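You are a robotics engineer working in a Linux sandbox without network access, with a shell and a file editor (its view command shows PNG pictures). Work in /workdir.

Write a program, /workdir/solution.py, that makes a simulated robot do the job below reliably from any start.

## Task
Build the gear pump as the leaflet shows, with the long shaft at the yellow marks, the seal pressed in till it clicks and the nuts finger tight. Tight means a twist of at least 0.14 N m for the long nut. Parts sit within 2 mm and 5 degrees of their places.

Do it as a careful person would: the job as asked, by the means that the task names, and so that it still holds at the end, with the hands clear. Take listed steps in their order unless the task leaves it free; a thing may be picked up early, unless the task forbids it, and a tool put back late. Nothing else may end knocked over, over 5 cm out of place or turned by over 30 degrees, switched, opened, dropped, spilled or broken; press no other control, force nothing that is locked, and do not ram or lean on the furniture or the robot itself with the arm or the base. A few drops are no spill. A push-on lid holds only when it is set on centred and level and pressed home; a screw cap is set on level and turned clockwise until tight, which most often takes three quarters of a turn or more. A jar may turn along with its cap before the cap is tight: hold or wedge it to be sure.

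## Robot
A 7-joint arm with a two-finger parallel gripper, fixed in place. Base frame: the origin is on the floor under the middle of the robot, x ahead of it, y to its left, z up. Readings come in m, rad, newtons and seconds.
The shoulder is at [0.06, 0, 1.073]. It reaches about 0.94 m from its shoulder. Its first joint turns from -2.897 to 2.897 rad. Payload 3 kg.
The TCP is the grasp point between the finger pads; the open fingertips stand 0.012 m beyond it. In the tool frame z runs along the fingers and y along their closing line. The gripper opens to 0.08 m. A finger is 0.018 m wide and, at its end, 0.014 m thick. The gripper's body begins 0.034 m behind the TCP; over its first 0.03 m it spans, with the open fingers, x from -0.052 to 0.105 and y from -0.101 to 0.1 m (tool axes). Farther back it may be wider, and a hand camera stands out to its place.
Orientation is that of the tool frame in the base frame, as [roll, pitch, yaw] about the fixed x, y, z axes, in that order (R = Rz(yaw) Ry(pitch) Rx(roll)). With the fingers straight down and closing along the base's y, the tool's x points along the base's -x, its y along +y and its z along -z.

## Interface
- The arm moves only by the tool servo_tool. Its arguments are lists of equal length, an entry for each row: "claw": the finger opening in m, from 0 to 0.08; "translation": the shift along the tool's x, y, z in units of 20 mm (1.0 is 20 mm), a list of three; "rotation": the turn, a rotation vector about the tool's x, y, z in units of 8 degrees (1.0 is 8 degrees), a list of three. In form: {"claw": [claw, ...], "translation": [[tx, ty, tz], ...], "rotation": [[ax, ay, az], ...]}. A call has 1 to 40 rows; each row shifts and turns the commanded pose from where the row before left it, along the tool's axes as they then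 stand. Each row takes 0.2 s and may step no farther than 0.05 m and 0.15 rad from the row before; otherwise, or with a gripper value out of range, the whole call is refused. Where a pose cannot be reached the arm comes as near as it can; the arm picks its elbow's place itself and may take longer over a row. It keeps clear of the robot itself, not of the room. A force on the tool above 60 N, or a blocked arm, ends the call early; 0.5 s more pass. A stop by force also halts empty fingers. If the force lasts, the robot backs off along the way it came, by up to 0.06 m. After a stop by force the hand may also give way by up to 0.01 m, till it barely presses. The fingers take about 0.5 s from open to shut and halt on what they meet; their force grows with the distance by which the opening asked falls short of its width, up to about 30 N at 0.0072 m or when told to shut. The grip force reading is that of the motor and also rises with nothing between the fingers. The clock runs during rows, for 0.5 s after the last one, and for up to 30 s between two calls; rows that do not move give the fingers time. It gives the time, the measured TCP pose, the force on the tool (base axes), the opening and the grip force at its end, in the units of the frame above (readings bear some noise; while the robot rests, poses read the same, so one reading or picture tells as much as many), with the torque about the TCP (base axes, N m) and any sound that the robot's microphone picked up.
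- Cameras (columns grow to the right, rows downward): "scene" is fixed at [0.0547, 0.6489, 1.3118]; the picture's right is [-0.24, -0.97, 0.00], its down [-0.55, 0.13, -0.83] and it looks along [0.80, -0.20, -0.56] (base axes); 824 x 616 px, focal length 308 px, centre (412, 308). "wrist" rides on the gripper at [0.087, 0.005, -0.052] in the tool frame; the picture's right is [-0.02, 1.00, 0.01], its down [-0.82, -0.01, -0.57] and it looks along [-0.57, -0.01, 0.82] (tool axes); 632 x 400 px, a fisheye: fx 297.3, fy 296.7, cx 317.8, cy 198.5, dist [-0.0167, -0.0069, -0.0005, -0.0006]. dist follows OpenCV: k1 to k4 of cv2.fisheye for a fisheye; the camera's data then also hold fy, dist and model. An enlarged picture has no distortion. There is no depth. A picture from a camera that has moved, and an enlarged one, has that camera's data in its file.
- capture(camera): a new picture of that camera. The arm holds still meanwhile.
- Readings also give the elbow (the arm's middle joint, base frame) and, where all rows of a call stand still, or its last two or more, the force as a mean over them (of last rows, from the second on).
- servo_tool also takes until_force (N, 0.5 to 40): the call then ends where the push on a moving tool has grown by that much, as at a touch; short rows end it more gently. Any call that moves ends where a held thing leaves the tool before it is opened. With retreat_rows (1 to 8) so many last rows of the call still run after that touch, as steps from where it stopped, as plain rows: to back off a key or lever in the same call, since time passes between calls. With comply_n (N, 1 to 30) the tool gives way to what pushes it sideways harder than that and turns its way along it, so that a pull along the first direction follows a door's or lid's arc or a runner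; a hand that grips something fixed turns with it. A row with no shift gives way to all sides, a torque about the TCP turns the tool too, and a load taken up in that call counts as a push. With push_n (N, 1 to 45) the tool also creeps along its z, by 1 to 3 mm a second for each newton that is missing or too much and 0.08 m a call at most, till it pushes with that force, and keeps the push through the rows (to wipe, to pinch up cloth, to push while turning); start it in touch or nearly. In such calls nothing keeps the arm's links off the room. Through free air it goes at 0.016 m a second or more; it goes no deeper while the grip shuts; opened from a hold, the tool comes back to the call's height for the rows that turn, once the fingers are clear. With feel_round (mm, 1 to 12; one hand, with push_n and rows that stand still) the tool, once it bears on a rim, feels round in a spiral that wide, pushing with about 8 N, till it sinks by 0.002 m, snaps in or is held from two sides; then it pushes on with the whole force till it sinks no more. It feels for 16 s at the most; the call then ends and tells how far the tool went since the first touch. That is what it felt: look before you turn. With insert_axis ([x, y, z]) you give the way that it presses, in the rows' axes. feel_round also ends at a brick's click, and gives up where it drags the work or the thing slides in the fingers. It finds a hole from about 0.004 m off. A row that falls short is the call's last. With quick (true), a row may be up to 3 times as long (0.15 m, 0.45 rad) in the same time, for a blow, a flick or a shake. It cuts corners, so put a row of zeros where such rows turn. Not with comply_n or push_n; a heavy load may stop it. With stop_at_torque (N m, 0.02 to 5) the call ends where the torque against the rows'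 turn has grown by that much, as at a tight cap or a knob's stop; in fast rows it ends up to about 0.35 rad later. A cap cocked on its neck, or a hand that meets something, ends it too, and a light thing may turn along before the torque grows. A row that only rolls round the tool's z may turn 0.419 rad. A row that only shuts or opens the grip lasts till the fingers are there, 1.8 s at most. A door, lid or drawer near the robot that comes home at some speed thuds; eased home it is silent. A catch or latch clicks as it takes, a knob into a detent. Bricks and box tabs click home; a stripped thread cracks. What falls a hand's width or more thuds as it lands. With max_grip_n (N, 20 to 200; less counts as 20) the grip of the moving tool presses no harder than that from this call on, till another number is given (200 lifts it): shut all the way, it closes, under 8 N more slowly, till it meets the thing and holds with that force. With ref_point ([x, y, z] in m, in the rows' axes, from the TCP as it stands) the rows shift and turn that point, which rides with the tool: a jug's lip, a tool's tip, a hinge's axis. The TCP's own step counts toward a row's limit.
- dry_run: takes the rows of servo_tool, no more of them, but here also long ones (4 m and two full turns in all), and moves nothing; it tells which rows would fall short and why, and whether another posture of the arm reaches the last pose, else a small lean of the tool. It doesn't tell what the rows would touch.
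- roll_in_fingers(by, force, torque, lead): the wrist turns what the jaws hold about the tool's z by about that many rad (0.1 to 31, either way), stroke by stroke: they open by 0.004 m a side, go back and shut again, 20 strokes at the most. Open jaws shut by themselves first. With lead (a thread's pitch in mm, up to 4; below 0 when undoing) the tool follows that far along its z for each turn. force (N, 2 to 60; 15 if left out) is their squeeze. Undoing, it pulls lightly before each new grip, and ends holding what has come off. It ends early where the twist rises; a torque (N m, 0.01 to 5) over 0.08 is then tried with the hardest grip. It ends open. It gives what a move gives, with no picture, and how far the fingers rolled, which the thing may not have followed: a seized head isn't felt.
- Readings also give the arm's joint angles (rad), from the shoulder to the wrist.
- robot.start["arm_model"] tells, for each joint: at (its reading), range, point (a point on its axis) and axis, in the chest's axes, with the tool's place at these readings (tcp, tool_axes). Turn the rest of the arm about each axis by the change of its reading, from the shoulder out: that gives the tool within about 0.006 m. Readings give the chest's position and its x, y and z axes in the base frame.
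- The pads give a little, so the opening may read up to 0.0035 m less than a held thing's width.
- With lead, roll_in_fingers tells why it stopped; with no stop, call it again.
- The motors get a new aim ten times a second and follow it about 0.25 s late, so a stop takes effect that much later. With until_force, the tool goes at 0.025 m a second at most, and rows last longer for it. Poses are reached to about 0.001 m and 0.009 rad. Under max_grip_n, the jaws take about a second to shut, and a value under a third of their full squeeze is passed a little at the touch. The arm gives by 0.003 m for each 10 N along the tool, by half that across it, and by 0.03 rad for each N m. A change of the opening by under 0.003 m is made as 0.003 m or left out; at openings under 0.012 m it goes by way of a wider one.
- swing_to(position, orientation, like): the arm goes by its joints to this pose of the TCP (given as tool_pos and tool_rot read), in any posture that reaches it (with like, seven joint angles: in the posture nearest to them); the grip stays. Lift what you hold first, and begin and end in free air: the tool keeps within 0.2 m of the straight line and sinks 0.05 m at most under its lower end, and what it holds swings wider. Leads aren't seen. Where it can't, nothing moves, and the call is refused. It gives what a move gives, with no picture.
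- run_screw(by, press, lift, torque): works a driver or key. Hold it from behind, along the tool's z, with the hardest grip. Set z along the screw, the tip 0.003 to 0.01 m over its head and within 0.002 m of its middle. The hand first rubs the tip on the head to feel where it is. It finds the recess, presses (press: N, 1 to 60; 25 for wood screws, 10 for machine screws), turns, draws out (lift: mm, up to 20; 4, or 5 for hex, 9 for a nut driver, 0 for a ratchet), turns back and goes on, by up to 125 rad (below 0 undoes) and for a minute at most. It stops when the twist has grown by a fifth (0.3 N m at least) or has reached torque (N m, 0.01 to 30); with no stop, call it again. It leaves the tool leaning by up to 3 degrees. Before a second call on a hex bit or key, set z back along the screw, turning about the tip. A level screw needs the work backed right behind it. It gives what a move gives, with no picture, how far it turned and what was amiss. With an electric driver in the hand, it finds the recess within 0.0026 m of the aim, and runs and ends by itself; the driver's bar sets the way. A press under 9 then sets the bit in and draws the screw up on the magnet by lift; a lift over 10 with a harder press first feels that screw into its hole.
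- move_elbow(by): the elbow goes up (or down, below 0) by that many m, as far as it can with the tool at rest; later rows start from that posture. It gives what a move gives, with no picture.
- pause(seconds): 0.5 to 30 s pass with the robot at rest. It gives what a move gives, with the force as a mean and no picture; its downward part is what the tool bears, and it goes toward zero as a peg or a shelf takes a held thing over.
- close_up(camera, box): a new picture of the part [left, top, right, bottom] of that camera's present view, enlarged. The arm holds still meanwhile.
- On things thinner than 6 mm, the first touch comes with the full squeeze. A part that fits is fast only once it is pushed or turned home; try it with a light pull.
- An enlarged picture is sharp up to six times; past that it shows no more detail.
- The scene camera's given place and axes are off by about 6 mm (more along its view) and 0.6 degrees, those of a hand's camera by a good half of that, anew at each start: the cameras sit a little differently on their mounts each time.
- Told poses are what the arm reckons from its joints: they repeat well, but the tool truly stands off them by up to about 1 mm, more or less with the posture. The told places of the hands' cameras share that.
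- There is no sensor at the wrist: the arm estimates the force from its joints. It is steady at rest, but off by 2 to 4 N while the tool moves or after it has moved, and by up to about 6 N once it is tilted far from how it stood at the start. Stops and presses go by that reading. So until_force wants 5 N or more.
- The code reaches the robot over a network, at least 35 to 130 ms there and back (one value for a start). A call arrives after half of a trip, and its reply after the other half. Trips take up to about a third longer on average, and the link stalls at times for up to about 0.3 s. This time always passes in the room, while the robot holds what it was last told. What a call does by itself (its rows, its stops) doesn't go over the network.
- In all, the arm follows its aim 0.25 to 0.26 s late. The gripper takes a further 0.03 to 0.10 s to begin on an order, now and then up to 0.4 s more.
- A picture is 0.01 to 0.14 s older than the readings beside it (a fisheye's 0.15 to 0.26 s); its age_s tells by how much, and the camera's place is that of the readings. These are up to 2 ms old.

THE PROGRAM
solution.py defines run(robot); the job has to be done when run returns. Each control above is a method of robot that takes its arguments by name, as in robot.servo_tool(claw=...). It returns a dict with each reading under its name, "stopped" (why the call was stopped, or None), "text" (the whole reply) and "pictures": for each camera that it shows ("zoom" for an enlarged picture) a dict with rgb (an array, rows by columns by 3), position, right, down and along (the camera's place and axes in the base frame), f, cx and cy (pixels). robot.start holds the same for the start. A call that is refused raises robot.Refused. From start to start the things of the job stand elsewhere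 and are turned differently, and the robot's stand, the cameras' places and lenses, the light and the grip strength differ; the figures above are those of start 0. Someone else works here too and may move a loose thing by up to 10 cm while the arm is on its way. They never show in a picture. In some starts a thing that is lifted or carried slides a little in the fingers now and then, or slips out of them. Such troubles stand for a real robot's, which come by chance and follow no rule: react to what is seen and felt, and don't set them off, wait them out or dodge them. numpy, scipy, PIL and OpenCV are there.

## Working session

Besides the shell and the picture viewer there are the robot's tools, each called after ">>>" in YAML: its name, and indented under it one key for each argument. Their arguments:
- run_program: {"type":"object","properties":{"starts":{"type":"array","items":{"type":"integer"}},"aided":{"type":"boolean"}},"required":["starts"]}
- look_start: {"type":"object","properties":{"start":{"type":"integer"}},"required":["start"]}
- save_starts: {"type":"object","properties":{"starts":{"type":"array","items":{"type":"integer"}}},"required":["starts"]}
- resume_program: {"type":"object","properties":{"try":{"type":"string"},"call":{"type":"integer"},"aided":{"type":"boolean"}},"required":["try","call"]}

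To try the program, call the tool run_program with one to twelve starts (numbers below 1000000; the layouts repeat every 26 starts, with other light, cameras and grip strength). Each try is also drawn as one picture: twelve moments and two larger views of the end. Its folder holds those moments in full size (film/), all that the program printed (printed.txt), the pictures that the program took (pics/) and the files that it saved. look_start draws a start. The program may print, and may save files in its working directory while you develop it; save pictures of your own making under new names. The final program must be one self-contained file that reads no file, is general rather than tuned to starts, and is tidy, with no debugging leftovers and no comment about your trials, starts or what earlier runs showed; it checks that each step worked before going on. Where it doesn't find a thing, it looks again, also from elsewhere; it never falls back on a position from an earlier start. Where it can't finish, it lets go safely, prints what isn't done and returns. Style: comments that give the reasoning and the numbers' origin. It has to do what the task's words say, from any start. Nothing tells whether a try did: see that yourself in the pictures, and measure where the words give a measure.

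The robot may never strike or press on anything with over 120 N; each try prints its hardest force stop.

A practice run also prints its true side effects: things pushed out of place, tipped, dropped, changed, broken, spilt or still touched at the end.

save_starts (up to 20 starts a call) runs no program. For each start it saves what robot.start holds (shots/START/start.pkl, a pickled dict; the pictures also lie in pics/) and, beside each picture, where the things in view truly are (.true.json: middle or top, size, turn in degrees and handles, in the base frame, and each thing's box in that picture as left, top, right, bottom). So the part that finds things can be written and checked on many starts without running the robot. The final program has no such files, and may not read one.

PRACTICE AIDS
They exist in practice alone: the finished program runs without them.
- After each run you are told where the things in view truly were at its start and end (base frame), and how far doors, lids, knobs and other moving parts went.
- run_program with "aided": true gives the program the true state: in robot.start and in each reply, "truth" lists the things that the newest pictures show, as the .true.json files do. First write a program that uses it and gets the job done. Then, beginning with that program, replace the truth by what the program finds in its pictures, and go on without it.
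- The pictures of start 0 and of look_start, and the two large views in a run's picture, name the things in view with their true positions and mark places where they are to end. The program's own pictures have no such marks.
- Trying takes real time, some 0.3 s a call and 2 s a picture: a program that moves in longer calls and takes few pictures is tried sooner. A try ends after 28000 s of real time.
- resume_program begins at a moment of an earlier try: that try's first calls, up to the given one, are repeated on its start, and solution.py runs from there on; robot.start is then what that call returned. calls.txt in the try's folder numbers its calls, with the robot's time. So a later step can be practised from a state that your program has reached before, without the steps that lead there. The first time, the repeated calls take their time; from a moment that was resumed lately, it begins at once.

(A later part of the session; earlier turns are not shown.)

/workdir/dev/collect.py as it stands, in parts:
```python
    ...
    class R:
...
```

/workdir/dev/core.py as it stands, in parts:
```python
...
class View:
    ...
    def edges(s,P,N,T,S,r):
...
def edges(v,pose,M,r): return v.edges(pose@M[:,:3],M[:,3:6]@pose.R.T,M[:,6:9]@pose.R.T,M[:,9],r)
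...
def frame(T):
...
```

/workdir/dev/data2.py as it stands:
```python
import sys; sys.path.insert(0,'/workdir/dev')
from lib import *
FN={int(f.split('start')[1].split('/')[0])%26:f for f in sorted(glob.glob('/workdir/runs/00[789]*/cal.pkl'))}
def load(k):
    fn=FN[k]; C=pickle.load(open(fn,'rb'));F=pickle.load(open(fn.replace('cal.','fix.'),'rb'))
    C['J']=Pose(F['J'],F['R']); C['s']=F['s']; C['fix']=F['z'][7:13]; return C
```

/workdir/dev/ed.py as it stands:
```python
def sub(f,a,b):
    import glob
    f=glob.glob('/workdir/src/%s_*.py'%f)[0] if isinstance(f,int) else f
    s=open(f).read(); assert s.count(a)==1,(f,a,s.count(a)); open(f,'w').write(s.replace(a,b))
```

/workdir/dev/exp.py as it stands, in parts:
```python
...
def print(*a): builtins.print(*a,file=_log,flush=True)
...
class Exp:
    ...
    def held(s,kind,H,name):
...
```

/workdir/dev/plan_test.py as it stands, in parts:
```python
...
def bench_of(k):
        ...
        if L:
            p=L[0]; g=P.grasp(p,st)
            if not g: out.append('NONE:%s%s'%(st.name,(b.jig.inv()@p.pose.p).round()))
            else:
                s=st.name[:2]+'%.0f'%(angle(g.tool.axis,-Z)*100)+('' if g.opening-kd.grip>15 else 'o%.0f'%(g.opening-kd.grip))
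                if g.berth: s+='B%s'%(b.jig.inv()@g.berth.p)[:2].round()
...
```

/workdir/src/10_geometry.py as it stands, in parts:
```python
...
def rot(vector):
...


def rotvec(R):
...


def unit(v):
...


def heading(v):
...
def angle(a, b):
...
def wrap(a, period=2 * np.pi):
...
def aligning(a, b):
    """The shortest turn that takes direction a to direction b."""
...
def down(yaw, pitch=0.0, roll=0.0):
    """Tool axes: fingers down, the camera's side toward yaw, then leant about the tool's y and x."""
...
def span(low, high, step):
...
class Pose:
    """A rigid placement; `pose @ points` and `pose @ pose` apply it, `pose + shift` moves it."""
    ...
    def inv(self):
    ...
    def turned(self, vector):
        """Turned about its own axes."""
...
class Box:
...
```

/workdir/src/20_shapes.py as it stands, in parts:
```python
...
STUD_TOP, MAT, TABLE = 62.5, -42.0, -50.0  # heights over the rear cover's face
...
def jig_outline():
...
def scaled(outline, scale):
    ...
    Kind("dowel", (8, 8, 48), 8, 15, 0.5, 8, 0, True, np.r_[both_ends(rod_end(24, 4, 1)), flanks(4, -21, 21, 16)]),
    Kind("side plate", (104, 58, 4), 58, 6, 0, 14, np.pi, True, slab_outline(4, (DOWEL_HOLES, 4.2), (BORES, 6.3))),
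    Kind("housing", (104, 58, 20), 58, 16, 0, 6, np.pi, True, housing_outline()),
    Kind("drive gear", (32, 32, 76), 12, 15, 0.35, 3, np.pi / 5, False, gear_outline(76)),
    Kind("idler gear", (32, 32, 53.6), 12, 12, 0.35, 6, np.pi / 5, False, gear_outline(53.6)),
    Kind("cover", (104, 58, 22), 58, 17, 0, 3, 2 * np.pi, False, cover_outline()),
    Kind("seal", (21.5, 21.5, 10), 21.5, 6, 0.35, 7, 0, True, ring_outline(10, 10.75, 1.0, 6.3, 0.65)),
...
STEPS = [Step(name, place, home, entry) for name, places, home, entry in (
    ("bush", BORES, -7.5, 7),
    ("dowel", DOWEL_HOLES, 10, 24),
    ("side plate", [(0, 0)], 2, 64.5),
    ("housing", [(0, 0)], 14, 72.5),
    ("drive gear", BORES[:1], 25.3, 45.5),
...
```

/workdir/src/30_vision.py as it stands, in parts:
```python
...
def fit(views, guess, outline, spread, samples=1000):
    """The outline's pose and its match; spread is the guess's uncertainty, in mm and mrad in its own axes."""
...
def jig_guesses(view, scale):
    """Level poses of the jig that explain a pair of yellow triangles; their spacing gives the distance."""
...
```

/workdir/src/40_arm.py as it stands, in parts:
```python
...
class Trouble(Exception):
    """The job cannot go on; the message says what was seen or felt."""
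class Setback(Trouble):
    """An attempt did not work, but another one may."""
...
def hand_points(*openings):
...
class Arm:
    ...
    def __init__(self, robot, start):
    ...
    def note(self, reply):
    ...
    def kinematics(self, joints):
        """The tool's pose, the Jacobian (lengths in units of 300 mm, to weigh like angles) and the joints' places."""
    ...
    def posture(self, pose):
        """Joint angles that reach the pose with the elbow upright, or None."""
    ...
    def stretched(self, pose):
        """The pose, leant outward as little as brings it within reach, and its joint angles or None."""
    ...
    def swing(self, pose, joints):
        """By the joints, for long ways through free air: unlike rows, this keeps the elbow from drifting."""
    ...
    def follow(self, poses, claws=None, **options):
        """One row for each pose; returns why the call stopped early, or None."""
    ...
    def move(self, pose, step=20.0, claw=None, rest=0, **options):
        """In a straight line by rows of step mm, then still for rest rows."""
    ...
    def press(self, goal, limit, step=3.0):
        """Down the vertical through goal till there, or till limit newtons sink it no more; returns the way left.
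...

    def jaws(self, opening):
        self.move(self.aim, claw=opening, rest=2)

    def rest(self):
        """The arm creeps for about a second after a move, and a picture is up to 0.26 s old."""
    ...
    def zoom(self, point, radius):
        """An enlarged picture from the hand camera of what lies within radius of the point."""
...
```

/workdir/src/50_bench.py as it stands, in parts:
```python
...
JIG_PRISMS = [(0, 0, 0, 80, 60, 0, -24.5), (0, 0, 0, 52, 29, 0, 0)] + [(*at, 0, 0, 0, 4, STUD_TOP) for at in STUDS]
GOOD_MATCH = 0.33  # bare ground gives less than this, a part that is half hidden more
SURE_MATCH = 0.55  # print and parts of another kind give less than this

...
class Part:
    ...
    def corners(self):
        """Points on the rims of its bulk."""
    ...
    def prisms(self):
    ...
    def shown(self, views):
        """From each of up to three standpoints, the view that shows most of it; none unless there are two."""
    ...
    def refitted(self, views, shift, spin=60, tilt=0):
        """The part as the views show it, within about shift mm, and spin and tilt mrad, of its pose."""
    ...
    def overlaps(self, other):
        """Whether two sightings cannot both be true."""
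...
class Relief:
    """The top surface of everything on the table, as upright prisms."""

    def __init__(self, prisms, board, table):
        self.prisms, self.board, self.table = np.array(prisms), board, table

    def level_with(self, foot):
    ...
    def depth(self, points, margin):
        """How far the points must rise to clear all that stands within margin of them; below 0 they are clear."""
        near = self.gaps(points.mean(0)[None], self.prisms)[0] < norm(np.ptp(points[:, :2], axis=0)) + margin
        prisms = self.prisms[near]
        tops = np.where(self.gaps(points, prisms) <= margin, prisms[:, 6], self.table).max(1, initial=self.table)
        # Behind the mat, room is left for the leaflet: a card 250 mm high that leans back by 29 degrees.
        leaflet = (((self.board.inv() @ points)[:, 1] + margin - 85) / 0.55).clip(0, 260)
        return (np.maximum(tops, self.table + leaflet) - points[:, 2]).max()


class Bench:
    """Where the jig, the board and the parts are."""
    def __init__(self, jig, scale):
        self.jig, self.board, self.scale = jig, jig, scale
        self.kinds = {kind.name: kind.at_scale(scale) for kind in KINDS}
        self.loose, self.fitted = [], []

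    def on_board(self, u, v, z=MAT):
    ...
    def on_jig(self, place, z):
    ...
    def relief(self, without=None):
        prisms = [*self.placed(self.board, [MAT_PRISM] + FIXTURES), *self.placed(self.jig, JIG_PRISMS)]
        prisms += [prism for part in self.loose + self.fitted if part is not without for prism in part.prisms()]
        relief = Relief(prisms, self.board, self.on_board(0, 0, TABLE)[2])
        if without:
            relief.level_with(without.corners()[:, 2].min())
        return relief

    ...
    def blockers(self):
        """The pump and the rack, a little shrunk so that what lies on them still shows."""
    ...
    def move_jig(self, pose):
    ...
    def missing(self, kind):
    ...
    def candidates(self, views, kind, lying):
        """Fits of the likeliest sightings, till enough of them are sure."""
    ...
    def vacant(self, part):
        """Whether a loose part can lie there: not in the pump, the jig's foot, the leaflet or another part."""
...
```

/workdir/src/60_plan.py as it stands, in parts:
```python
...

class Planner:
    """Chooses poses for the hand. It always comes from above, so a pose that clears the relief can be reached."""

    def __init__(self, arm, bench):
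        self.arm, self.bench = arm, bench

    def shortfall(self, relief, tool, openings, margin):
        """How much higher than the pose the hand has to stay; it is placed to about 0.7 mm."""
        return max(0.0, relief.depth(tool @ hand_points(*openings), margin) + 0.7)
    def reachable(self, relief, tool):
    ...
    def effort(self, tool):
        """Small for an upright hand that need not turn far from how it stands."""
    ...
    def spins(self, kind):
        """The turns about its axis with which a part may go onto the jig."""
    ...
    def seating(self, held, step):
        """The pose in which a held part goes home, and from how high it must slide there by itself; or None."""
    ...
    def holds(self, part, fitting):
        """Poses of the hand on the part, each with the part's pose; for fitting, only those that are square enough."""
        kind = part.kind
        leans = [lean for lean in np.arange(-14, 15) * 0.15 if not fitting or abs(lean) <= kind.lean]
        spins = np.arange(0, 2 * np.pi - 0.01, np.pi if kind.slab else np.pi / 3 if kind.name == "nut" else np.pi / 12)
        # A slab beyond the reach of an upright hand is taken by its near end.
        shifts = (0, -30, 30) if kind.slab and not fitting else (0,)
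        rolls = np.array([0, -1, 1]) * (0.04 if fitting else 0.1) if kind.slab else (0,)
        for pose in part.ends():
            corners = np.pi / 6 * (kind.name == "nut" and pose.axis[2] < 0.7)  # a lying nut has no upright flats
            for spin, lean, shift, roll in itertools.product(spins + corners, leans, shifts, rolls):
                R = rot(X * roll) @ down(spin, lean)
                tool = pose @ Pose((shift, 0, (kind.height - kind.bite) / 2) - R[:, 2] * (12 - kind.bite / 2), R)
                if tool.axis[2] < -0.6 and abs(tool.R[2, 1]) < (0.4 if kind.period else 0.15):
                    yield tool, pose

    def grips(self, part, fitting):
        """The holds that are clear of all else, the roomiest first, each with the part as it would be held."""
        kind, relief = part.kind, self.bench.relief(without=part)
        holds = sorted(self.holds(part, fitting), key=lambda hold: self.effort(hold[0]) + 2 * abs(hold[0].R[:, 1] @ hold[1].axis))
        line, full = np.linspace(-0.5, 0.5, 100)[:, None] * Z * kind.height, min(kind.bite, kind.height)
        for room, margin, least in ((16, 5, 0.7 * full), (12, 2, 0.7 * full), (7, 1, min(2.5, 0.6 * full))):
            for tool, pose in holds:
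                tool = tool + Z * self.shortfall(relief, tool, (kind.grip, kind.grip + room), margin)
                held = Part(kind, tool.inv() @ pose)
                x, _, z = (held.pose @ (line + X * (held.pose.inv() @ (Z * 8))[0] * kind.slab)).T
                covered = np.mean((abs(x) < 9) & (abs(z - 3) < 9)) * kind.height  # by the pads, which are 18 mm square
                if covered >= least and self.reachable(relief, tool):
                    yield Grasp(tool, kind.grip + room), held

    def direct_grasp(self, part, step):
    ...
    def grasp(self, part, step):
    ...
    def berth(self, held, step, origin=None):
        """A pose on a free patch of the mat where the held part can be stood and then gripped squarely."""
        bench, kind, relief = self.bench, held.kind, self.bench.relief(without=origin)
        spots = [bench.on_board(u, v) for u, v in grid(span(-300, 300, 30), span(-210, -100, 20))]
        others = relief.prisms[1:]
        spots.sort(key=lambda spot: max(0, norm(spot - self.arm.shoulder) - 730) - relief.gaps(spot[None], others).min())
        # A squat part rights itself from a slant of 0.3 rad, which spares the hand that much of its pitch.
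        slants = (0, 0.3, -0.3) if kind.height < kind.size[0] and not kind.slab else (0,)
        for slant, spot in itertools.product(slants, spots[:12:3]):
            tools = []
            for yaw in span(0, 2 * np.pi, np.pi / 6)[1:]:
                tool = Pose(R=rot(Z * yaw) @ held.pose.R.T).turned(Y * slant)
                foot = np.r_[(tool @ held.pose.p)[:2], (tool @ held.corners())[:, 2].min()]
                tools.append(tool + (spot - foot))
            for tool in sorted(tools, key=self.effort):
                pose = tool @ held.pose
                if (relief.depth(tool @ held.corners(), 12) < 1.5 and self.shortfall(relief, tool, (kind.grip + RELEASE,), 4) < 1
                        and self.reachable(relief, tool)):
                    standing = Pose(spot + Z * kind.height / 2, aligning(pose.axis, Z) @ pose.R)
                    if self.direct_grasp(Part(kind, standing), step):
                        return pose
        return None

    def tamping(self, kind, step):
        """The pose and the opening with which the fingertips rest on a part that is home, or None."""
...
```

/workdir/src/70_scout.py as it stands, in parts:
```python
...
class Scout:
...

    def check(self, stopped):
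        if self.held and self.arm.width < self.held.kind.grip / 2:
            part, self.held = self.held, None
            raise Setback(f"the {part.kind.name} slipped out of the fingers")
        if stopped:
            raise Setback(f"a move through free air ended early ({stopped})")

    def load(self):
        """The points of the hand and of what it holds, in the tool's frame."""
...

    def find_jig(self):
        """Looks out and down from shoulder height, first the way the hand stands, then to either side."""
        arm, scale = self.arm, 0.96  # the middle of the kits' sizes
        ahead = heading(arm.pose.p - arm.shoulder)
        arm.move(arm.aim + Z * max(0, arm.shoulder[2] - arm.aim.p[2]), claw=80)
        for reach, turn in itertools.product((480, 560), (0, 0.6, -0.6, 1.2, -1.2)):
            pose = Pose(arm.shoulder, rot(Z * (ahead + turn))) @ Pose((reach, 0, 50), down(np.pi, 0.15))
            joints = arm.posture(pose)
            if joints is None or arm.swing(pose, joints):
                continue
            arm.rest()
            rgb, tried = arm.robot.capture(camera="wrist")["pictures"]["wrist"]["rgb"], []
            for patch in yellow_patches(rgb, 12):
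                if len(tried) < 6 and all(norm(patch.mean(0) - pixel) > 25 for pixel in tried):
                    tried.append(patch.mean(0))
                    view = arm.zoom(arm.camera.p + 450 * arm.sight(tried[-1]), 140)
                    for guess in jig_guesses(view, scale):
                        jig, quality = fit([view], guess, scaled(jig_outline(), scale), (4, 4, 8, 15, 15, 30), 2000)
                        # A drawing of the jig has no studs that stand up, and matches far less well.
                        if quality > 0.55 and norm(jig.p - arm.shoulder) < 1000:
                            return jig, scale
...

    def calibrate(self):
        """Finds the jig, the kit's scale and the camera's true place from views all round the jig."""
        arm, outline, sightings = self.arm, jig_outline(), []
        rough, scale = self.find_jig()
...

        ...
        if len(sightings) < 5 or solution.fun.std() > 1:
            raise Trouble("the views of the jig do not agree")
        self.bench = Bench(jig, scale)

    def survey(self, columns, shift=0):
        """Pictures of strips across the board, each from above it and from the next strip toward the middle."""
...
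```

```bash
cd /workdir && cat > tmp/t.py <<'E'
from plan_test import *
a,b=bench_of(0); P=Planner(a,b)
for st in STEPS[:9]:
    kd=b.kinds[st.name]; L=sorted([p for p in b.loose if p.kind is kd],key=lambda p:norm(p.pose.p-a.shoulder))
    p=L[0]; t=time.time(); g=P.direct_grasp(p,st); print(st.name,g is not None,time.time()-t,flush=True)
    if not g:
        G=list(P.grips(p,False)); print(len(G),time.time()-t)
        for g,h in G[:2]: print(h.pose.p,h.pose.axis,P.berth(h,st,p),time.time()-t,flush=True)
        q=Part(kd,b.on_jig((80,-150),-40))
        for g,h in P.grips(q,True): print(h.pose.p,P.seating(h,st),[round(P.shortfall(b.relief(),b.on_jig(st.place,st.home).turned(Z*s)@h.pose.inv(),(kd.grip,kd.grip+7),1.5),1) for s in P.spins(kd)])
    b.loose.remove(p); b.fitted.append(Part(kd,b.on_jig(st.place,st.home)))
E
timeout 100 python3 -c "
import sys; sys.path.insert(0,'dev'); exec(open('tmp/t.py').read())" | head -30 | cut -c1-250
```

```text
bush False 9.330491781234741
```

```bash
cd /workdir && cat > tmp/e.py <<'E'
from ed import sub
sub(20,"18, 6.5, 0.35, 9.5,","18, 5.5, 0.35, 10.5,")
sub(60,'''        line, full =''','''        offered = set()
        line, full =''')
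sub(60,'''                if covered >= least and self.reachable(relief, tool):
''','''                seat = tuple(np.r_[held.pose.p, held.pose.axis * 20, held.pose.R[:, 0] * 4 * bool(kind.period)].round())
                if covered >= least and seat not in offered and self.reachable(relief, tool):
                    offered.add(seat)
''')
E
dev/py tmp/e.py; sed -i 's/python3/timeout ${TO:-500} python3/' dev/py; TO=200 dev/py dev/plan_test.py 0 1 2 3 4 5 6 7 8 9 11 > tmp/o1 & TO=200 dev/py dev/plan_test.py 13 14 15 17 18 19 21 22 23 25 > tmp/o2; wait; cat tmp/o1 tmp/o2
```

```text
0 4s bu15d10 bu15d10 do15d0 do45d0 si4d11 ho0d0 dr15d0 id15d5 NONE:side plate[-315 14 -31] co0d0 se0d4 wa0d0 wa0d0 wa0d0 wa0d0 nu0d0
1 1s bu15d10 bu15d10 do0d0 do0d0 si4d11 ho0d0 dr0d0 id15d5 si4d4 co0d0 se0d4 wa0d0 wa0d0 wa0d0 wa0d0 nu0d0
2 1s bu15d8 bu15d8 do0d0 do30d0 si4d9 ho0d0 dr0d0 id0d6 si4d4 co0d0 se0d4 wa0d0 wa0d0 wa0d0 wa0d0 nu0d0
3 1s bu0d10 bu0d10 do0d0 do0d0 si0d5 ho0d0 dr0d0 id0d6 si0d2 co0d0 se0d4 wa0d0 wa0d0 wa0d0 wa0d0 nu0d0
4 4s bu15d9 bu15d9 do30d0 do60B[30 -208] si0d7 ho0d0 dr15d0 id15d6 si4d4 co0d0 se15d6 wa0d0 wa0d0 wa0d0 wa0d0 nu0d0
5 4s bu15d8 bu15d8 do30d0 do75B[233 -204] si4d9 ho0d0 dr15d0 id30d4 si4d4 co0d0 se0d4 wa0d0 wa0d0 wa0d0 wa0d0 nu0d0
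6 1s bu15d8 bu15d8 do0d0 do0d0 si0d5 ho0d0 dr0d0 id0d6 si0d0 co0d0 se0d4 wa0d0 wa0d0 wa0d0 wa0d0 nu0d0
7 2s bu15d8 bu15d8 do30d0 do45d0 si4d9 ho0d0 dr15d0 id15d5 si4d4 co0d0 se0d4 wa0d0 wa0d0 wa0d0 wa0d0 nu0d0
8 2s bu0d10 bu0d10 do45d0 do45d0 si4d7 ho0d0 dr15d0 id30d4 si0d0 co0d0 se0d4 wa0d0 wa0d0 wa0d0 wa0d0 nu0d0
9 4s bu15d9 bu15d9 do15d0 do30d0 si4d11 ho0d0 dr0d0 id15d5 NONE:side plate[-313 12 -32] co0d0 se0d4 wa0d0 wa0d0 wa0d0 wa0d0 nu0d0 nu0d0
11 2s bu15d9 bu15d9 do30d0 do45d0 si0d6 ho0d0 dr0d0 id15d5 si4d4 co0d0 se0d4 wa0d0 wa0d0 wa0d0 wa0d0 nu0d0
13 1s bu15d10 bu15o12d10 do0d0 do0d0 si0d7 ho0d0 dr0d0 id15d5 si4d4 co0o7d0 se0d4 wa0d0 wa0d0 wa0d0 wa0d0 nu0d0
14 2s bu15d7 bu15d8 do30d0 do45d0 si4d8 ho0d0 dr0d0 id15d5 si0d0 co0d0 se0d4 wa0d0 wa0d0 wa0d0 wa0d0 nu0d0 nu0d0
15 1s bu0d9 bu30o7d9 do0d0 do0d0 si4d6 ho0d0 dr0d0 id0d6 si4d4 co0d0 se0d4 wa0d0 wa0d0 wa0d0 wa0d0 nu0d0 nu0d0
17 1s bu15d8 bu15d8 do15d0 do30d0 si0d6 ho0d0 dr0d0 id0d6 si0d0 co0o12d0 se0d4 wa0d0 wa0d0 wa0d0 wa0d0 nu0d0
18 1s bu15d8 bu15d8 do30d0 do30d0 si0d6 ho0d0 dr0d0 id15d5 si4d4 co0d0 se0d4 wa0d0 wa0d0 wa0d0 wa0d0 nu0d0
19 1s bu0d10 bu0d10 do0d0 do0d0 si4d7 ho0d0 dr0d0 id0d6 si4d4 co0d0 se0d4 wa0d0 wa0d0 wa0d0 wa0d0 nu0d0 nu0d0
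21 1s bu15d8 bu15d8 do0d0 do15d0 si0d4 ho0d0 dr0d0 id0d6 si4d4 co0o12d0 se0d4 wa0d0 wa0d0 wa0d0 wa0d0 nu0d0 nu0o7d0 nu0d0 nu0d0
22 2s bu15d9 bu15d9 do15d0 do45d0 si4d11 ho0B[-30 -209] dr0d0 id15d5 si4d4 co0d0 se0d4 wa0d0 wa0d0 wa0d0 wa0d0 nu0d0
23 2s bu15d8 NONE:bush[346 2 -34] do0d0 do0d0 si0d4 ho0d0 dr0d0 id0d6 si0d0 co0d0 se0d4 wa0d0 wa0d0 wa0d0 wa0d0 nu0d0
25 1s bu15d8 bu15d8 do0d0 do0d0 si4d8 ho0d0 dr0d0 id0d6 si4d4 co0d0 se0d4 wa0d0 wa0d0 wa0d0 wa0d0 nu0d0
```

```bash
cd /workdir && cat > tmp/t.py <<'E'
from plan_test import *
for k in FN:
    C=load(k); J=C['J']
    for t in C['T']:
        if 'leaflet' in t['name']: print(k,'%.2f'%C['s'],(J.inv()@(np.array(t['centre'])*1000)).round(),(np.array(t['size'])*1000).round(),round(np.degrees(wrap(np.radians(t['yaw'])-heading(J.R[:,0])))),end='; '); break
print(set(t['name'] for t in C['T'])-set(NAMES))
for k,name,n in ((0,'side plate',8),(23,'bush',1),(22,'housing',5)):
    a,b=bench_of(k); P=Planner(a,b)
    for st in STEPS[:n]:
        kd=b.kinds[st.name]; L=sorted([p for p in b.loose if p.kind is kd],key=lambda p:norm(p.pose.p-a.shoulder))
        b.loose.remove(L[0]); b.fitted.append(Part(kd,b.on_jig(st.place,st.home)))
    st=STEPS[n]; kd=b.kinds[st.name]; p=[p for p in b.loose if p.kind is kd][0]; r=b.relief(p)
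    print(k,b.scale,norm((p.pose.p-a.shoulder)[:2]),b.jig.inv()@p.pose,[(q.kind.name,(b.jig.inv()@q.pose.p).round()) for q in b.loose if 0<norm(q.pose.p-p.pose.p)<110])
    H=[(round(P.shortfall(r,t,(kd.grip,kd.grip+7),1),1),(t.inv()@q).p.round(),round(angle(t.axis,-Z),2),P.reachable(r,t)) for t,q in P.holds(p,False) if a.posture(t) is not None]
    print(sorted(H,key=lambda h:h[0])[:6],len(list(P.grips(p,False))))
E
dev/py tmp/t.py
```

```text
set()
0 0.9987105239941322 839.3771500344765 [-315.41 14.09 -31.12 0 0 -0.03] []
[((1.0), array([-29., -0., 17]), (0.32), True), ((1.0), array([29., 0., 17]), (0.32), True), ((2.0), array([-27., -0., 21]), (0.46), True), ((2.0), array([27., 0., 21]), (0.46), True), ((3.0), array([25., 0., 25]), (0.61), True), ((8.4), array([23., 0., 29]), (0.76), True)] 7
23 0.9545556871328348 777.4989646295356 [346.04 2.25 -33.58 0 0 2606.62] [('dowel', array([266., 7., -18])), ('dowel', array([321., 7., -18])), ('seal', array([355., -81., -36]))]
[((10.0), array([-2., -0., 13]), (0.6), True), ((10.0), array([2., 0., 13]), (0.6), True), ((10.8), array([-2., 0., 13]), (0.45), True), ((10.8), array([2., 0., 13]), (0.45), True), ((11.6), array([-1., 0., 13]), (0.3), True), ((11.6), array([-1., 0., 13]), (0.3), True)] 0
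22 0.9949700440187564 560.4230544865192 [-66.03 -107.01 -33.37 -0 -0 -3120.87] []
[(0.0, array([0., 0., 6]), (0.15), True), (0.0, array([-29., 0., 10]), (0.15), True), (0.0, array([-30., 0., 6]), (0.0), True), (0.0, array([-30., 0., 2]), (0.15), True), (0.0, array([-29., 0., -3]), (0.3), True), (0.0, array([-28., 0., -7]), (0.45), True)] 77
```

```bash
cd /workdir && cat > tmp/e.py <<'E'
from ed import sub
sub(20,"58, 6, 0, ","58, 6, 0.2, "); sub(20,"58, 16, 0, ","58, 16, 0.2, "); sub(20,"58, 17, 0, ","58, 17, 0.2, ")
sub(60,'''        # A slab beyond the reach of an upright hand is taken by its near end.
        shifts = (0, -30, 30) if kind.slab and not fitting else (0,)
''','''        # A distant slab is taken by its near end, a part that touches the rack with the pads' edges.
        shifts = (0, -5, 5) if fitting or not kind.slab else (0, -30, 30)
''')
sub(60,"tool = pose @ Pose((shift, 0, (kind.height - kind.bite) / 2) - R[:, 2] * (12 - kind.bite / 2), R)",
 "touch = rot(Z * spin) @ (shift, 0, (kind.height - kind.bite) / 2)\n                tool = pose @ Pose(touch - R[:, 2] * (12 - kind.bite / 2), R)")
sub(60,"yield tool, pose\n","yield self.effort(tool) + 2 * abs(roll) + 0.5 * bool(shift), tool, pose\n")
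sub(60,"key=lambda hold: self.effort(hold[0]) + 2 * abs(hold[0].R[:, 1] @ hold[1].axis))","key=lambda hold: hold[0])")
sub(60,"for tool, pose in holds:","for _, tool, pose in holds:")
sub(60,"Poses of the hand on the part, each with the part's pose;","Costs and poses of the hand on the part, with the part's pose;")
sub(60,'''        slants = (0, 0.3, -0.3) if kind.height < kind.size[0] and not kind.slab else (0,)
''','''        squat = kind.height < kind.size[0]
        slants, drop = (0, 0.3, -0.3) if squat and not kind.slab else (0,), 7 if kind.height < kind.size[0] / 3 else 1
''')
sub(60,"(kind.grip + RELEASE,), 4) < 1","(kind.grip + RELEASE,), 4) < drop")
sub(50,'''    def __init__(self, prisms, board, table):
        self.prisms, self.board, self.table = np.array(prisms), board, table
''','''    def __init__(self, prisms, leaflet, table):
        self.prisms, self.leaflet, self.table = np.array(prisms), leaflet, table
''')
sub(50,'''        # Behind the mat, room is left for the leaflet: a card 250 mm high that leans back by 29 degrees.
        leaflet = (((self.board.inv() @ points)[:, 1] + margin - 85) / 0.55).clip(0, 260)
''','''        # The leaflet is a card 250 mm high that leans back by 29 degrees.
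        leaflet = ((self.leaflet.inv() @ points)[:, 1] / 0.55).clip(0, 260)
''')
sub(50,"Relief(prisms, self.board,","Relief(prisms, self.board @ Pose(Y * self.leaflet),")
sub(50,"        self.loose, self.fitted = [], []\n","        self.loose, self.fitted, self.leaflet = [], [], LEAFLET\n")
sub(50,"GOOD_MATCH = 0.33","LEAFLET = 87  # the leaflet's foot is at least this far behind the jig's middle\nGOOD_MATCH = 0.33")
sub('/workdir/dev/plan_test.py',"g=P.grasp(p,st)\n","g=P.grasp(p,st)\n            while not g and b.leaflet<160: b.leaflet+=25; g=P.grasp(p,st); out.append('L')\n            b.leaflet=LEAFLET\n")
E
dev/py tmp/e.py; TO=200 dev/py dev/plan_test.py 0 9 10 12 13 > tmp/o1 & TO=200 dev/py dev/plan_test.py 15 21 22 23 24 > tmp/o2; wait; cat tmp/o1 tmp/o2
```

```text
0 17s bu15d10 bu15d10 do15d0 do45d0 si4d11 ho0d0 dr15d0 id15d5 L L L NONE:side plate[-315 14 -31] co0d0 se0d4 wa0d0 wa0d0 wa0d0 wa0d0 nu0d0
9 2s bu15d9 bu15d9 do15d0 do30d0 si0d10 ho0d0 dr0d0 id15d5 si16d5 co0d0 se0d4 wa0d0 wa0d0 wa0d0 wa0d0 nu0d0 nu0d0
10 5s bu15d8 L bu30o7d6 do15d0 do30d0 si0d9 ho0o7d0 dr0d0 id0d6 si4d4 co0d0 se30d7 wa0d0 wa0d0 wa0d0 wa0d0 nu0d0
12 1s bu0d10 bu15d8 do0d0 do15d0 si0d6 ho0d0 dr0d0 id0d6 si0d3 co0d0 se0d4 wa0d0 wa0d0 wa0d0 wa0d0 nu0d0 nu0d0
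13 1s bu15d10 bu15d10 do0d0 do0d0 si0d10 ho0d0 dr0d0 id15d5 si0d3 co16d0 se0d4 wa0d0 wa0d0 wa0d0 wa0d0 nu0d0
15 2s bu0d9 bu0o12d9 do0d0 do0d0 si0d5 ho0d0 dr0d0 id0d6 si0d3 co0d0 se0d4 wa0d0 wa0d0 wa0d0 wa0d0 nu0d0 nu0d0
21 1s bu15d8 bu15d8 do0d0 do15d0 si0d7 ho0d0 dr0d0 id0d6 si0d3 co0o12d0 se0d4 wa0d0 wa0d0 wa0d0 wa0d0 nu0d0 nu0o7d0 nu0d0 nu0d0
22 2s bu15d9 bu15d9 do15d0 do45d0 si0d10 ho15o7d0 dr0d0 id15d5 si0d3 co0d0 se0d4 wa0d0 wa0d0 wa0d0 wa0d0 nu0d0
23 1s bu15d8 bu15o12d8 do0d0 do0d0 si0d7 ho0d0 dr0d0 id0d6 si0d3 co0d0 se0d4 wa0d0 wa0d0 wa0d0 wa0d0 nu0d0
24 1s bu0d10 bu0d10 do0d0 do0d0 si0d6 ho0d0 dr0d0 id0d6 si0d3 co0d0 se0d4 wa0d0 wa0d0 wa0d0 wa0d0 nu37B[223 -196]
```

```bash
cd /workdir && cat > tmp/t.py <<'E'
from plan_test import *
for k,name,n in ((0,'side plate',8),):
    a,b=bench_of(k); P=Planner(a,b)
    for st in STEPS[:n]:
        kd=b.kinds[st.name]; L=sorted([p for p in b.loose if p.kind is kd],key=lambda p:norm(p.pose.p-a.shoulder))
        b.loose.remove(L[0]); b.fitted.append(Part(kd,b.on_jig(st.place,st.home)))
    st=STEPS[n]; kd=b.kinds[st.name]; p=[p for p in b.loose if p.kind is kd][0]; r=b.relief(p)
    for g,h in P.grips(p,False):
        t=b.on_jig((80,-150),-40)@h.pose.inv(); print(h.pose.p,h.pose.axis,P.shortfall(r,t,(65,),4),r.depth(t@h.corners(),12))
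    q=Part(kd,b.on_jig((80,-150),-40))
    print([(h.pose.p,P.seating(h,st)) for g,h in P.grips(q,True)])
E
dev/py tmp/t.py
```

```text
[28.54 -0.04 18.25] [0.29 0.1 -0.95] 8.387650879886632 0.0
[-28.54 0.04 18.25] [-0.29 -0.1 -0.95] 8.387650879886632 0.0
[26.37 -0.15 23.38] [0.43 0.1 -0.9 ] 8.387650879886632 0.0
[-26.37 0.15 23.38] [-0.43 -0.1 -0.9 ] 8.387650879886518 0.0
[23.4 -0.24 27.93] [0.56 0.1 -0.82] 8.387650879886746 0.0
[19.79 -0.32 31.78] [0.68 0.1 -0.73] 8.387650879886746 0.0
[23.51 -0.22 27.77] [0.56 0.1 -0.82] 8.587317713180436 0.0
[26.56 -0.1 22.98] [0.43 0.1 -0.9 ] 8.836901254797294 0.0
[-26.56 0.1 22.98] [-0.43 -0.1 -0.9 ] 8.836901254797407 0.0
[20.09 -0.27 31.45] [0.68 0.1 -0.73] 8.836901254797407 0.0
[(array([0 , 0 , 10.7]), ([674.96 474.33 816.88 0 0 -872.64], (0.19974210479888366))), (array([0 , 0 , 10.7]), ([674.96 474.33 816.88 0 0 2268.95], (0.19974210479888366))), (array([5 , 0 , 10.7]), ([674.96 474.33 816.88 0 0 -872.64], (0.19974210479888366))), (array([-5 , 0 , 10.7]), ([674.96 474.33 816.88 0 0 -872.64], (0.19974210479888366))), (array([5 , 0 , 10.7]), ([674.96 474.33 816.88 0 0 2268.95], (0.19974210479888366))), (array([-5 , -0 , 10.7]), ([674.96 474.33 816.88 0 0 2268.95], (0.19974210479888366)))]
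```

```bash
cd /workdir && cat > tmp/e.py <<'E'
from ed import sub
sub(60,"(0,), 7 if kind.height","(0,), 9 if kind.height")
sub(60,'''        offered = set()
        line, full = np.linspace(-0.5, 0.5, 100)[:, None] * Z * kind.height, min(kind.bite, kind.height)
''','''        offered, full = set(), min(kind.bite, kind.height)
''')
sub(60,'''                x, _, z = (held.pose @ (line + X * (held.pose.inv() @ (Z * 8))[0] * kind.slab)).T
                covered = np.mean((abs(x) < 9) & (abs(z - 3) < 9)) * kind.height  # by the pads, which are 18 mm square
''','')
sub(60,"if covered >= least and seat not in offered","if seat not in offered and covered(held) >= least")
sub(60,'''class Planner:''','''def covered(held):
    """How much of a held part's height lies on both pads, which are 18 mm square."""
    kind, shares = held.kind, []
    for side in (0.5, -0.5):
        foot = (held.pose.inv() @ (0, side * kind.grip, 8)) * (1, 1, 0) * kind.slab
        x, _, z = (held.pose @ (foot + np.linspace(-0.5, 0.5, 100)[:, None] * Z * kind.height)).T
        shares.append(np.mean((abs(x) < 9) & (abs(z - 3) < 9)))
    return min(shares) * kind.height


class Planner:''')
s=open('/workdir/src/70_scout.py').read()
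i=s.index('    def check'); j=s.index('    def find_jig')
s=s[:i]+'''    def check(self, stopped=None):
        if self.held and self.arm.width < self.held.kind.grip / 2:
            part, self.held = self.held, None
            raise Setback(f"the {part.kind.name} slipped out of the fingers")
        if stopped:
            raise Setback(f"a move through free air ended early ({stopped})")

    def load(self):
        """The points of the hand and of what it holds, in the tool's frame."""
        points = hand_points(self.arm.width)
        return np.r_[points, self.held.corners()] if self.held else points

    def raised(self, pose, level):
        """The pose with all of the hand above that level, and its joint angles or None."""
        for _ in range(2):
            pose, joints = self.arm.stretched(pose + Z * max(0, level - (pose @ self.load())[:, 2].min()))
        return pose, joints

    def rise(self, way):
        """Straight up, slowly at first, so that a part leaves its hole or the fingers a part without a jerk."""
        heights = [height for height in np.cumsum([2, 4, 7, 10] + [20] * 20) if height < way] + [way]
        self.check(self.arm.follow([self.arm.aim + Z * height for height in heights]))

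    def travel(self, goal):
        """Up, and across to the goal or to above it."""
        arm, relief = self.arm, self.bench.relief()
        for room in (12, 25, 45, 75, 120):
            (start, first), (end, last) = (self.raised(pose, relief.prisms[:, 6].max() + room) for pose in (arm.aim, goal))
            if last is None:
                continue
            path = np.linspace(arm.joints if first is None else first, last, 25)[1:]
            if all(relief.depth(arm.kinematics(joints)[0] @ self.load(), 8) < -9 for joints in path):
                if start.p[2] > arm.aim.p[2] + 1:
                    self.check(arm.move(start, step=25))
                self.check(arm.swing(end, last))
                return
        raise Setback("there is no clear way for the hand")

    def approach(self, goal, opening=None):
        """To a pose among the parts; the way down ends at a light touch, in case something was put there."""
        arm = self.arm
        if norm((goal.p - arm.aim.p)[:2]) > 8 or norm(rotvec(goal.R @ arm.aim.R.T)) > 0.15:
            self.travel(goal)
        if opening is not None and opening != arm.claw:
            arm.jaws(opening)
        self.check(arm.move(goal, step=5, rest=3, until_force=10))

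    def look(self, point, radius):
        view = self.arm.zoom(point, radius)
        view.blockers += self.bench.blockers()
        return view

    def look_at(self, part):
        return self.look(part.pose.p, max(25, 0.7 * part.kind.size.max()))

    def perch(self, eye):
        """Puts the camera at eye, or nearer the robot, looking down with the open fingers 30 degrees off."""
        arm, ahead = self.arm, self.bench.board.R[:, 1]
        for back, turn in itertools.product((0, 40, 80, 120), (0, -0.15, -0.3, -0.45, -0.6, -0.9, 0.5)):
            R = down(heading(ahead) + turn, 0.42)
            pose = Pose(eye - ahead * back - R @ arm.mount.p, R)
            if arm.posture(pose) is not None:
                self.travel(pose)
                return arm.jaws(80)
        raise Setback("the camera cannot be brought there")

'''+s[j:]
s=s.replace("sightings","shots")
s=s.replace('''do not agree")
        self.bench = Bench(jig, scale)''','''do not agree")
        self.bench = Bench(Pose(jig.p, aligning(jig.axis, Z) @ jig.R), scale)  # the table is level''')
i=s.index('    def survey')
s=s[:i]+'''    def survey(self, shift):
        """Pictures of strips across the board, each from above it and from the next strip toward the middle."""
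        bench, views = self.bench, []
        stands = {u: (u, u - 190 * np.sign(u - 1)) for u in (-380, -190, 0, 190, 380)}
        for stand in stands:
            self.perch(bench.on_board(stand, shift - 95, MAT + 400))
            views += [self.look(bench.on_board(u, v), 120 * bench.scale) for u in stands if stand in stands[u] for v in (-205, 10)]
        return views

    def inspect(self, part):
        """A doubtful sighting, fitted again from half as far."""
        views = []
        for side in (-45, 45):
            self.perch(part.pose.p + self.bench.board.R @ (side, -45, 215))
            views.append(self.look_at(part))
        return part.refitted(views, 2.5, 200, part.kind.wobble)

    def take_stock(self, shift=0):
        """Forgets the parts that are no longer where they were, and looks for all that are missing."""
        bench, views = self.bench, self.survey(shift)
        for part in list(bench.loose):
            if part.shown(views) and part.refitted(part.shown(views), 1).match < GOOD_MATCH:
                bench.loose.remove(part)
        # Slabs come first, since their holes pass for small parts; a part is upright unless none is found so.
        slabs, small = ([kind for kind in bench.kinds.values() if kind.slab == slab] for slab in (True, False))
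        for kinds, lying in ((slabs, False), (small, False), ([kind for kind in small if kind.name != "washer"], True)):
            doubts = []
            for part in sorted((part for kind in kinds for part in bench.candidates(views, kind, lying)), key=lambda part: -part.match):
                like = [other for other in doubts if other.kind is part.kind]
                if (part.match < GOOD_MATCH or bench.missing(part.kind) <= 0 or not bench.vacant(part)
                        or len(like) > 3 or any(part.overlaps(other) for other in like)):
                    continue
                seen = part if part.match > SURE_MATCH + 0.1 * lying else self.inspect(part)
                (bench.loose if seen.match > CLOSE_MATCH else doubts).append(seen)

    def find_jig_again(self):
        """The jig is not fixed, and a part that goes in a little askew slides it along the mat."""
        bench, view = self.bench, self.look(self.bench.jig.p, 95)
        if self.held:
            pose = self.arm.pose @ self.held.pose
            view.blockers += [Box(pose @ Pose(Z * z), size / 2 + 1) for z, size in self.held.kind.solids]
        outline = scaled(jig_outline(), bench.scale)
        for guess, shift in itertools.chain([(bench.jig, 1), (bench.jig, 5)], ((guess, 5) for guess in jig_guesses(view, bench.scale))):
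            level = Pose(np.r_[guess.p[:2], bench.board.p[2]], guess.R)
            pose, quality = fit([view], level, outline, (shift, shift, 0.3, 0.01, 0.01, 10 * shift))
            if quality > GOOD_MATCH + 0.1:
                return bench.move_jig(pose)
        raise Setback("the jig is not where it was")
'''
open('/workdir/src/70_scout.py','w').write(s)
sub(50,"SURE_MATCH = 0.55  # print and parts of another kind give less than this","SURE_MATCH = 0.6  # print and parts of another kind give less than this\nCLOSE_MATCH = 0.47  # and less than this from close by")
sub(40,'''    def jaws(self''','''    def roll(self, by, torque, lead):
        self.note(self.robot.roll_in_fingers(by=by, force=15, torque=torque, lead=lead))
        self.aim, self.claw = self.pose, self.width
        return self.reply["text"]

    def jaws(self''')
E
dev/py tmp/e.py
cat > src/80_job.py <<'E'


# ------------------------------------------------------------------ the job

PITCH = 1.25  # of the studs' M8 thread
STROKE = 5 * np.pi / 3  # the wrist has room for five flats of a nut
TIGHT = 0.2  # N m; 0.14 is asked for, and the arm's estimate of a twist is off by up to 0.05
PRESS_FITS = ("dowel", "seal")


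class Fitter(Scout):
    """Builds the pump."""

    @property
    def planner(self):
        return Planner(self.arm, self.bench)

    def choose(self, step):
        """The loose part that is easiest to take for this step."""
        bench = self.bench
        parts = sorted((part for part in bench.loose if part.kind.name == step.name),
                       key=lambda part: norm(part.pose.p - self.arm.shoulder))
        if not parts:
            raise Setback(f"no {step.name} is to be seen")
        # The room that is left for the leaflet is used only for a part that cannot be taken otherwise.
        for bench.leaflet in LEAFLET + np.array([0, 25, 50, 75]):
            for plan, part in itertools.product((self.planner.direct_grasp, self.planner.grasp), parts):
                if plan(part, step):
                    return part
        raise Setback(f"the fingers find no room at the {step.name}")

    def pick(self, part, step):
        arm, kind = self.arm, part.kind
        for looks in range(5):
            grasp = self.planner.grasp(part, step)
            if not grasp:
                raise Setback(f"the fingers find no room at the {kind.name}")
            across = grasp.tool.R[:, 1]
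            hover = grasp.tool + unit(Z - across * across[2]) * (kind.bite + 14)
            if looks and norm(hover.p - arm.aim.p) < 4 and norm(rotvec(hover.R @ arm.aim.R.T)) < 0.15 or looks == 4:
                break
            self.approach(hover, grasp.opening)
            seen = part.refitted([self.look_at(part)], 1.5, 60, kind.wobble / 2)
            if seen.match < GOOD_MATCH:
                self.bench.loose.remove(part)
                raise Setback(f"the {kind.name} is not where it was")
            part.pose = seen.pose
        self.approach(grasp.tool, grasp.opening)
        arm.jaws(0)
        self.bench.loose.remove(part)
        # The pads give by up to 3.5 mm, and a nut that is taken by its corners is 2 mm wider.
        if not -3.5 < arm.width - kind.grip < 2.5:
            width = arm.width
            arm.jaws(grasp.opening)
            raise Setback(f"the fingers closed to {width:.0f} mm, which is not the {kind.name}'s width")
        self.held = Part(kind, arm.pose.inv() @ grasp.tool @ grasp.held)
        self.rise(32)
        arm.rest()
        self.study_grip()

    def study_grip(self):
        """Measures how the part sits in the fingers: it moves as they shut, and it may slide later."""
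        self.check()
        view = self.look_at(Part(self.held.kind, self.arm.pose @ self.held.pose))
        expected = Part(self.held.kind, self.arm.pose @ self.held.pose)
        seen = expected.refitted([view], 1, 50, 25)
        if seen.match < SURE_MATCH:
            seen = max(seen, expected.refitted([view], 3.5, 150, 150), key=lambda part: part.match + 0.03 * (part is seen))
        if seen.match < GOOD_MATCH:
            raise Setback(f"the {seen.kind.name} cannot be made out in the fingers")
        self.held.pose = self.arm.pose.inv() @ seen.pose

    def let_go(self):
        kind, self.held = self.held.kind, None
        self.arm.jaws(kind.grip + RELEASE)

    def set_down(self, step):
        """Stands the held part on a free patch of the mat."""
        arm, kind = self.arm, self.held.kind
        pose = self.planner.berth(self.held, step)
        if not pose:
            raise Trouble(f"there is no place to set the {kind.name} down")
        self.approach(pose @ self.held.pose.inv() + Z * 20)
        with contextlib.suppress(Setback):
            self.study_grip()
        if not self.held:
            raise Setback(f"the {kind.name} slipped out of the fingers")
        tool = pose @ self.held.pose.inv()
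        drop = self.planner.shortfall(self.bench.relief(), tool, (kind.grip + RELEASE,), 1)
        self.approach(tool + Z * (drop + 3))
        arm.press(tool + Z * (drop or -2), 6, step=1.5)
        self.bench.loose.append(Part(kind, Pose(pose.p, aligning(pose.axis, Z) @ pose.R)))
        self.let_go()
        self.rise(kind.bite + 14)

    def seating(self, step):
        seating = self.planner.seating(self.held, step)
        if not seating:
            raise Setback(f"the {step.name} has turned in the fingers")
        return seating

    def offer(self, step, attempt):
        """Brings the held part over its place and slides it on as far as the fingers can follow."""
        arm, kind = self.arm, self.held.kind
        lead_in = (step.entry - step.home) * self.bench.scale
        seat, drop = self.seating(step)
        # A slab has to be well up for the camera to see the studs under it.
        self.approach(seat @ self.held.pose.inv() + Z * (lead_in + (35 if kind.slab else 15)))
        self.find_jig_again()
        self.study_grip()
        seat, drop = self.seating(step)
        # Later attempts feel round the place, by about the chamfers' width.
        seat = seat.turned(Z * 0.06 * np.sin(2 * attempt) * ("gear" in kind.name)) + rot(Z * 2.4 * attempt) @ X * 0.7 * bool(attempt)
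        home = seat @ self.held.pose.inv()
        self.approach(home + Z * (lead_in + 3))
        # A dowel is started by 5 mm only, as it slides in the fingers beyond 25 N; a nut stays on the thread's end.
        goal = max(drop, {"dowel": lead_in - 6, "nut": lead_in - 2}.get(kind.name, 0))
        limit = {"dowel": 20, "nut": 6}.get(kind.name, 14)
        first = max(goal, lead_in - 5)
        left = arm.press(home + Z * first, limit)
        if left < 1.5 and first > goal:
            left = arm.press(home + Z * goal, limit, step=7)
        self.check()
        if left > (3.5 if kind.name == "dowel" else 2):
            self.rise(home.p[2] + lead_in + 10 - arm.aim.p[2])
            raise Setback(f"the {kind.name} caught on something {left:.0f} mm early")
        return seat

    def height_over(self, kind, seat):
        """How far above its seat the camera sees a part, and its pose."""
        self.arm.rest()
        view, best = self.look_at(Part(kind, seat)), None
        for lift, spread in ((0, 1.5), (8, 8)):
            seen = Part(kind, seat + Z * lift).refitted([view], (0.5, 0.5, spread), 80, 4 * spread)
            best = seen if best is None or seen.match > best.match + 0.03 else best
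        off = seat.inv() @ best.pose.p
        if best.match < GOOD_MATCH - 0.05 or norm(off[:2]) > 3:
            raise Setback(f"the {kind.name} is not to be seen in its place")
        return off[2], best.pose

    def tamp(self, kind, step):
        """Presses on the part with the fingertips: up to 52 N for a press fit, which takes 42 N at most."""
        arm, plan = self.arm, self.planner.tamping(kind, step)
        if not plan:
            raise Trouble(f"the fingers cannot get at the {kind.name} to press it home")
        tool, opening = plan
        height = max(0, self.height_over(kind, self.bench.fitted[-1].pose)[0])
        self.approach(tool + Z * (height + 8), opening)
        arm.sounds = ""
        return arm.press(tool + Z * -3, 52 if kind.name in PRESS_FITS else 20) - 3

    def drive_home(self, kind, step, seat):
        """Lets go of the part and makes sure that it is home."""
        self.let_go()
        self.rise(kind.bite + 14)
        height, pose = self.height_over(kind, seat)
        self.bench.fitted.append(Part(kind, Pose(seat.p, aligning(pose.axis, Z) @ pose.R)))
        for attempt in range(3):
            if height < 1.3 and (attempt or kind.name not in PRESS_FITS) and (kind.name != "seal" or self.arm.sounds):
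                return
            height = self.tamp(kind, step)
            self.rise(20)
            self.arm.jaws(kind.grip + RELEASE)
        raise Trouble(f"the {kind.name} stays {height:.1f} mm above its place")

    def screw_on(self, seat):
        """Runs the nut down in strokes of five flats till half a turn is left, then tightens it by torque."""
        arm, kind = self.arm, self.held.kind
        opening = kind.size[0] + 3.5
        # The first turn is about the nut's own axis, which is not quite the hand's.
        nut, turn = arm.aim @ self.held.pose, min(1.5, arm.limits[6, 1] - 0.15 - arm.joints[6])
        self.check(arm.follow([nut.turned(Z * -a) @ self.held.pose.inv() for a in span(0, turn, 0.14)[1:]], stop_at_torque=0.25))
        pose = arm.pose @ self.held.pose
        self.held = None
        arm.jaws(opening)
        for _ in range(6):
            self.find_jig_again()
            seat = self.bench.on_jig(step.place, step.home)
            height, pose = self.height_over(kind, Pose(seat.p, aligning(pose.axis, Z) @ pose.R))
E
echo
```

```text
(no output)
```

```bash
cd /workdir && wc -l src/* && grep -c "def covered" src/60_plan.py && grep -n "    def " src/70_scout.py src/80_job.py | tr -s ' ' | cut -c1-70 | tr '\n' ';'; tail -5 src/80_job.py
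```

```text
  104 src/10_geometry.py
  212 src/20_shapes.py
  239 src/30_vision.py
  204 src/40_arm.py
  177 src/50_bench.py
  146 src/60_plan.py
  185 src/70_scout.py
  179 src/80_job.py
 1446 total
1
src/70_scout.py:9: def __init__(self, arm):;src/70_scout.py:13: def check(self, stopped=None):;src/70_scout.py:20: def load(self):;src/70_scout.py:25: def raised(self, pose, level):;src/70_scout.py:31: def rise(self, way):;src/70_scout.py:36: def travel(self, goal):;src/70_scout.py:51: def approach(self, goal, opening=None):;src/70_scout.py:60: def look(self, point, radius):;src/70_scout.py:65: def look_at(self, part):;src/70_scout.py:68: def perch(self, eye):;src/70_scout.py:79: def find_jig(self):;src/70_scout.py:102: def calibrate(self):;src/70_scout.py:108: def errors(x):;src/70_scout.py:138: def survey(self, shift):;src/70_scout.py:147: def inspect(self, part):;src/70_scout.py:155: def take_stock(self, shift=0):;src/70_scout.py:173: def find_jig_again(self):;src/80_job.py:15: def planner(self):;src/80_job.py:18: def choose(self, step):;src/80_job.py:32: def pick(self, part, step):;src/80_job.py:61: def study_grip(self):;src/80_job.py:73: def let_go(self):;src/80_job.py:77: def set_down(self, step):;src/80_job.py:96: def seating(self, step):;src/80_job.py:102: def offer(self, step, attempt):;src/80_job.py:129: def height_over(self, kind, seat):;src/80_job.py:141: def tamp(self, kind, step):;src/80_job.py:152: def drive_home(self, kind, step, seat):;src/80_job.py:166: def screw_on(self, seat):;        arm.jaws(opening)
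        for _ in range(6):
            self.find_jig_again()
            seat = self.bench.on_jig(step.place, step.home)
            height, pose = self.height_over(kind, Pose(seat.p, aligning(pose.axis, Z) @ pose.R))
```

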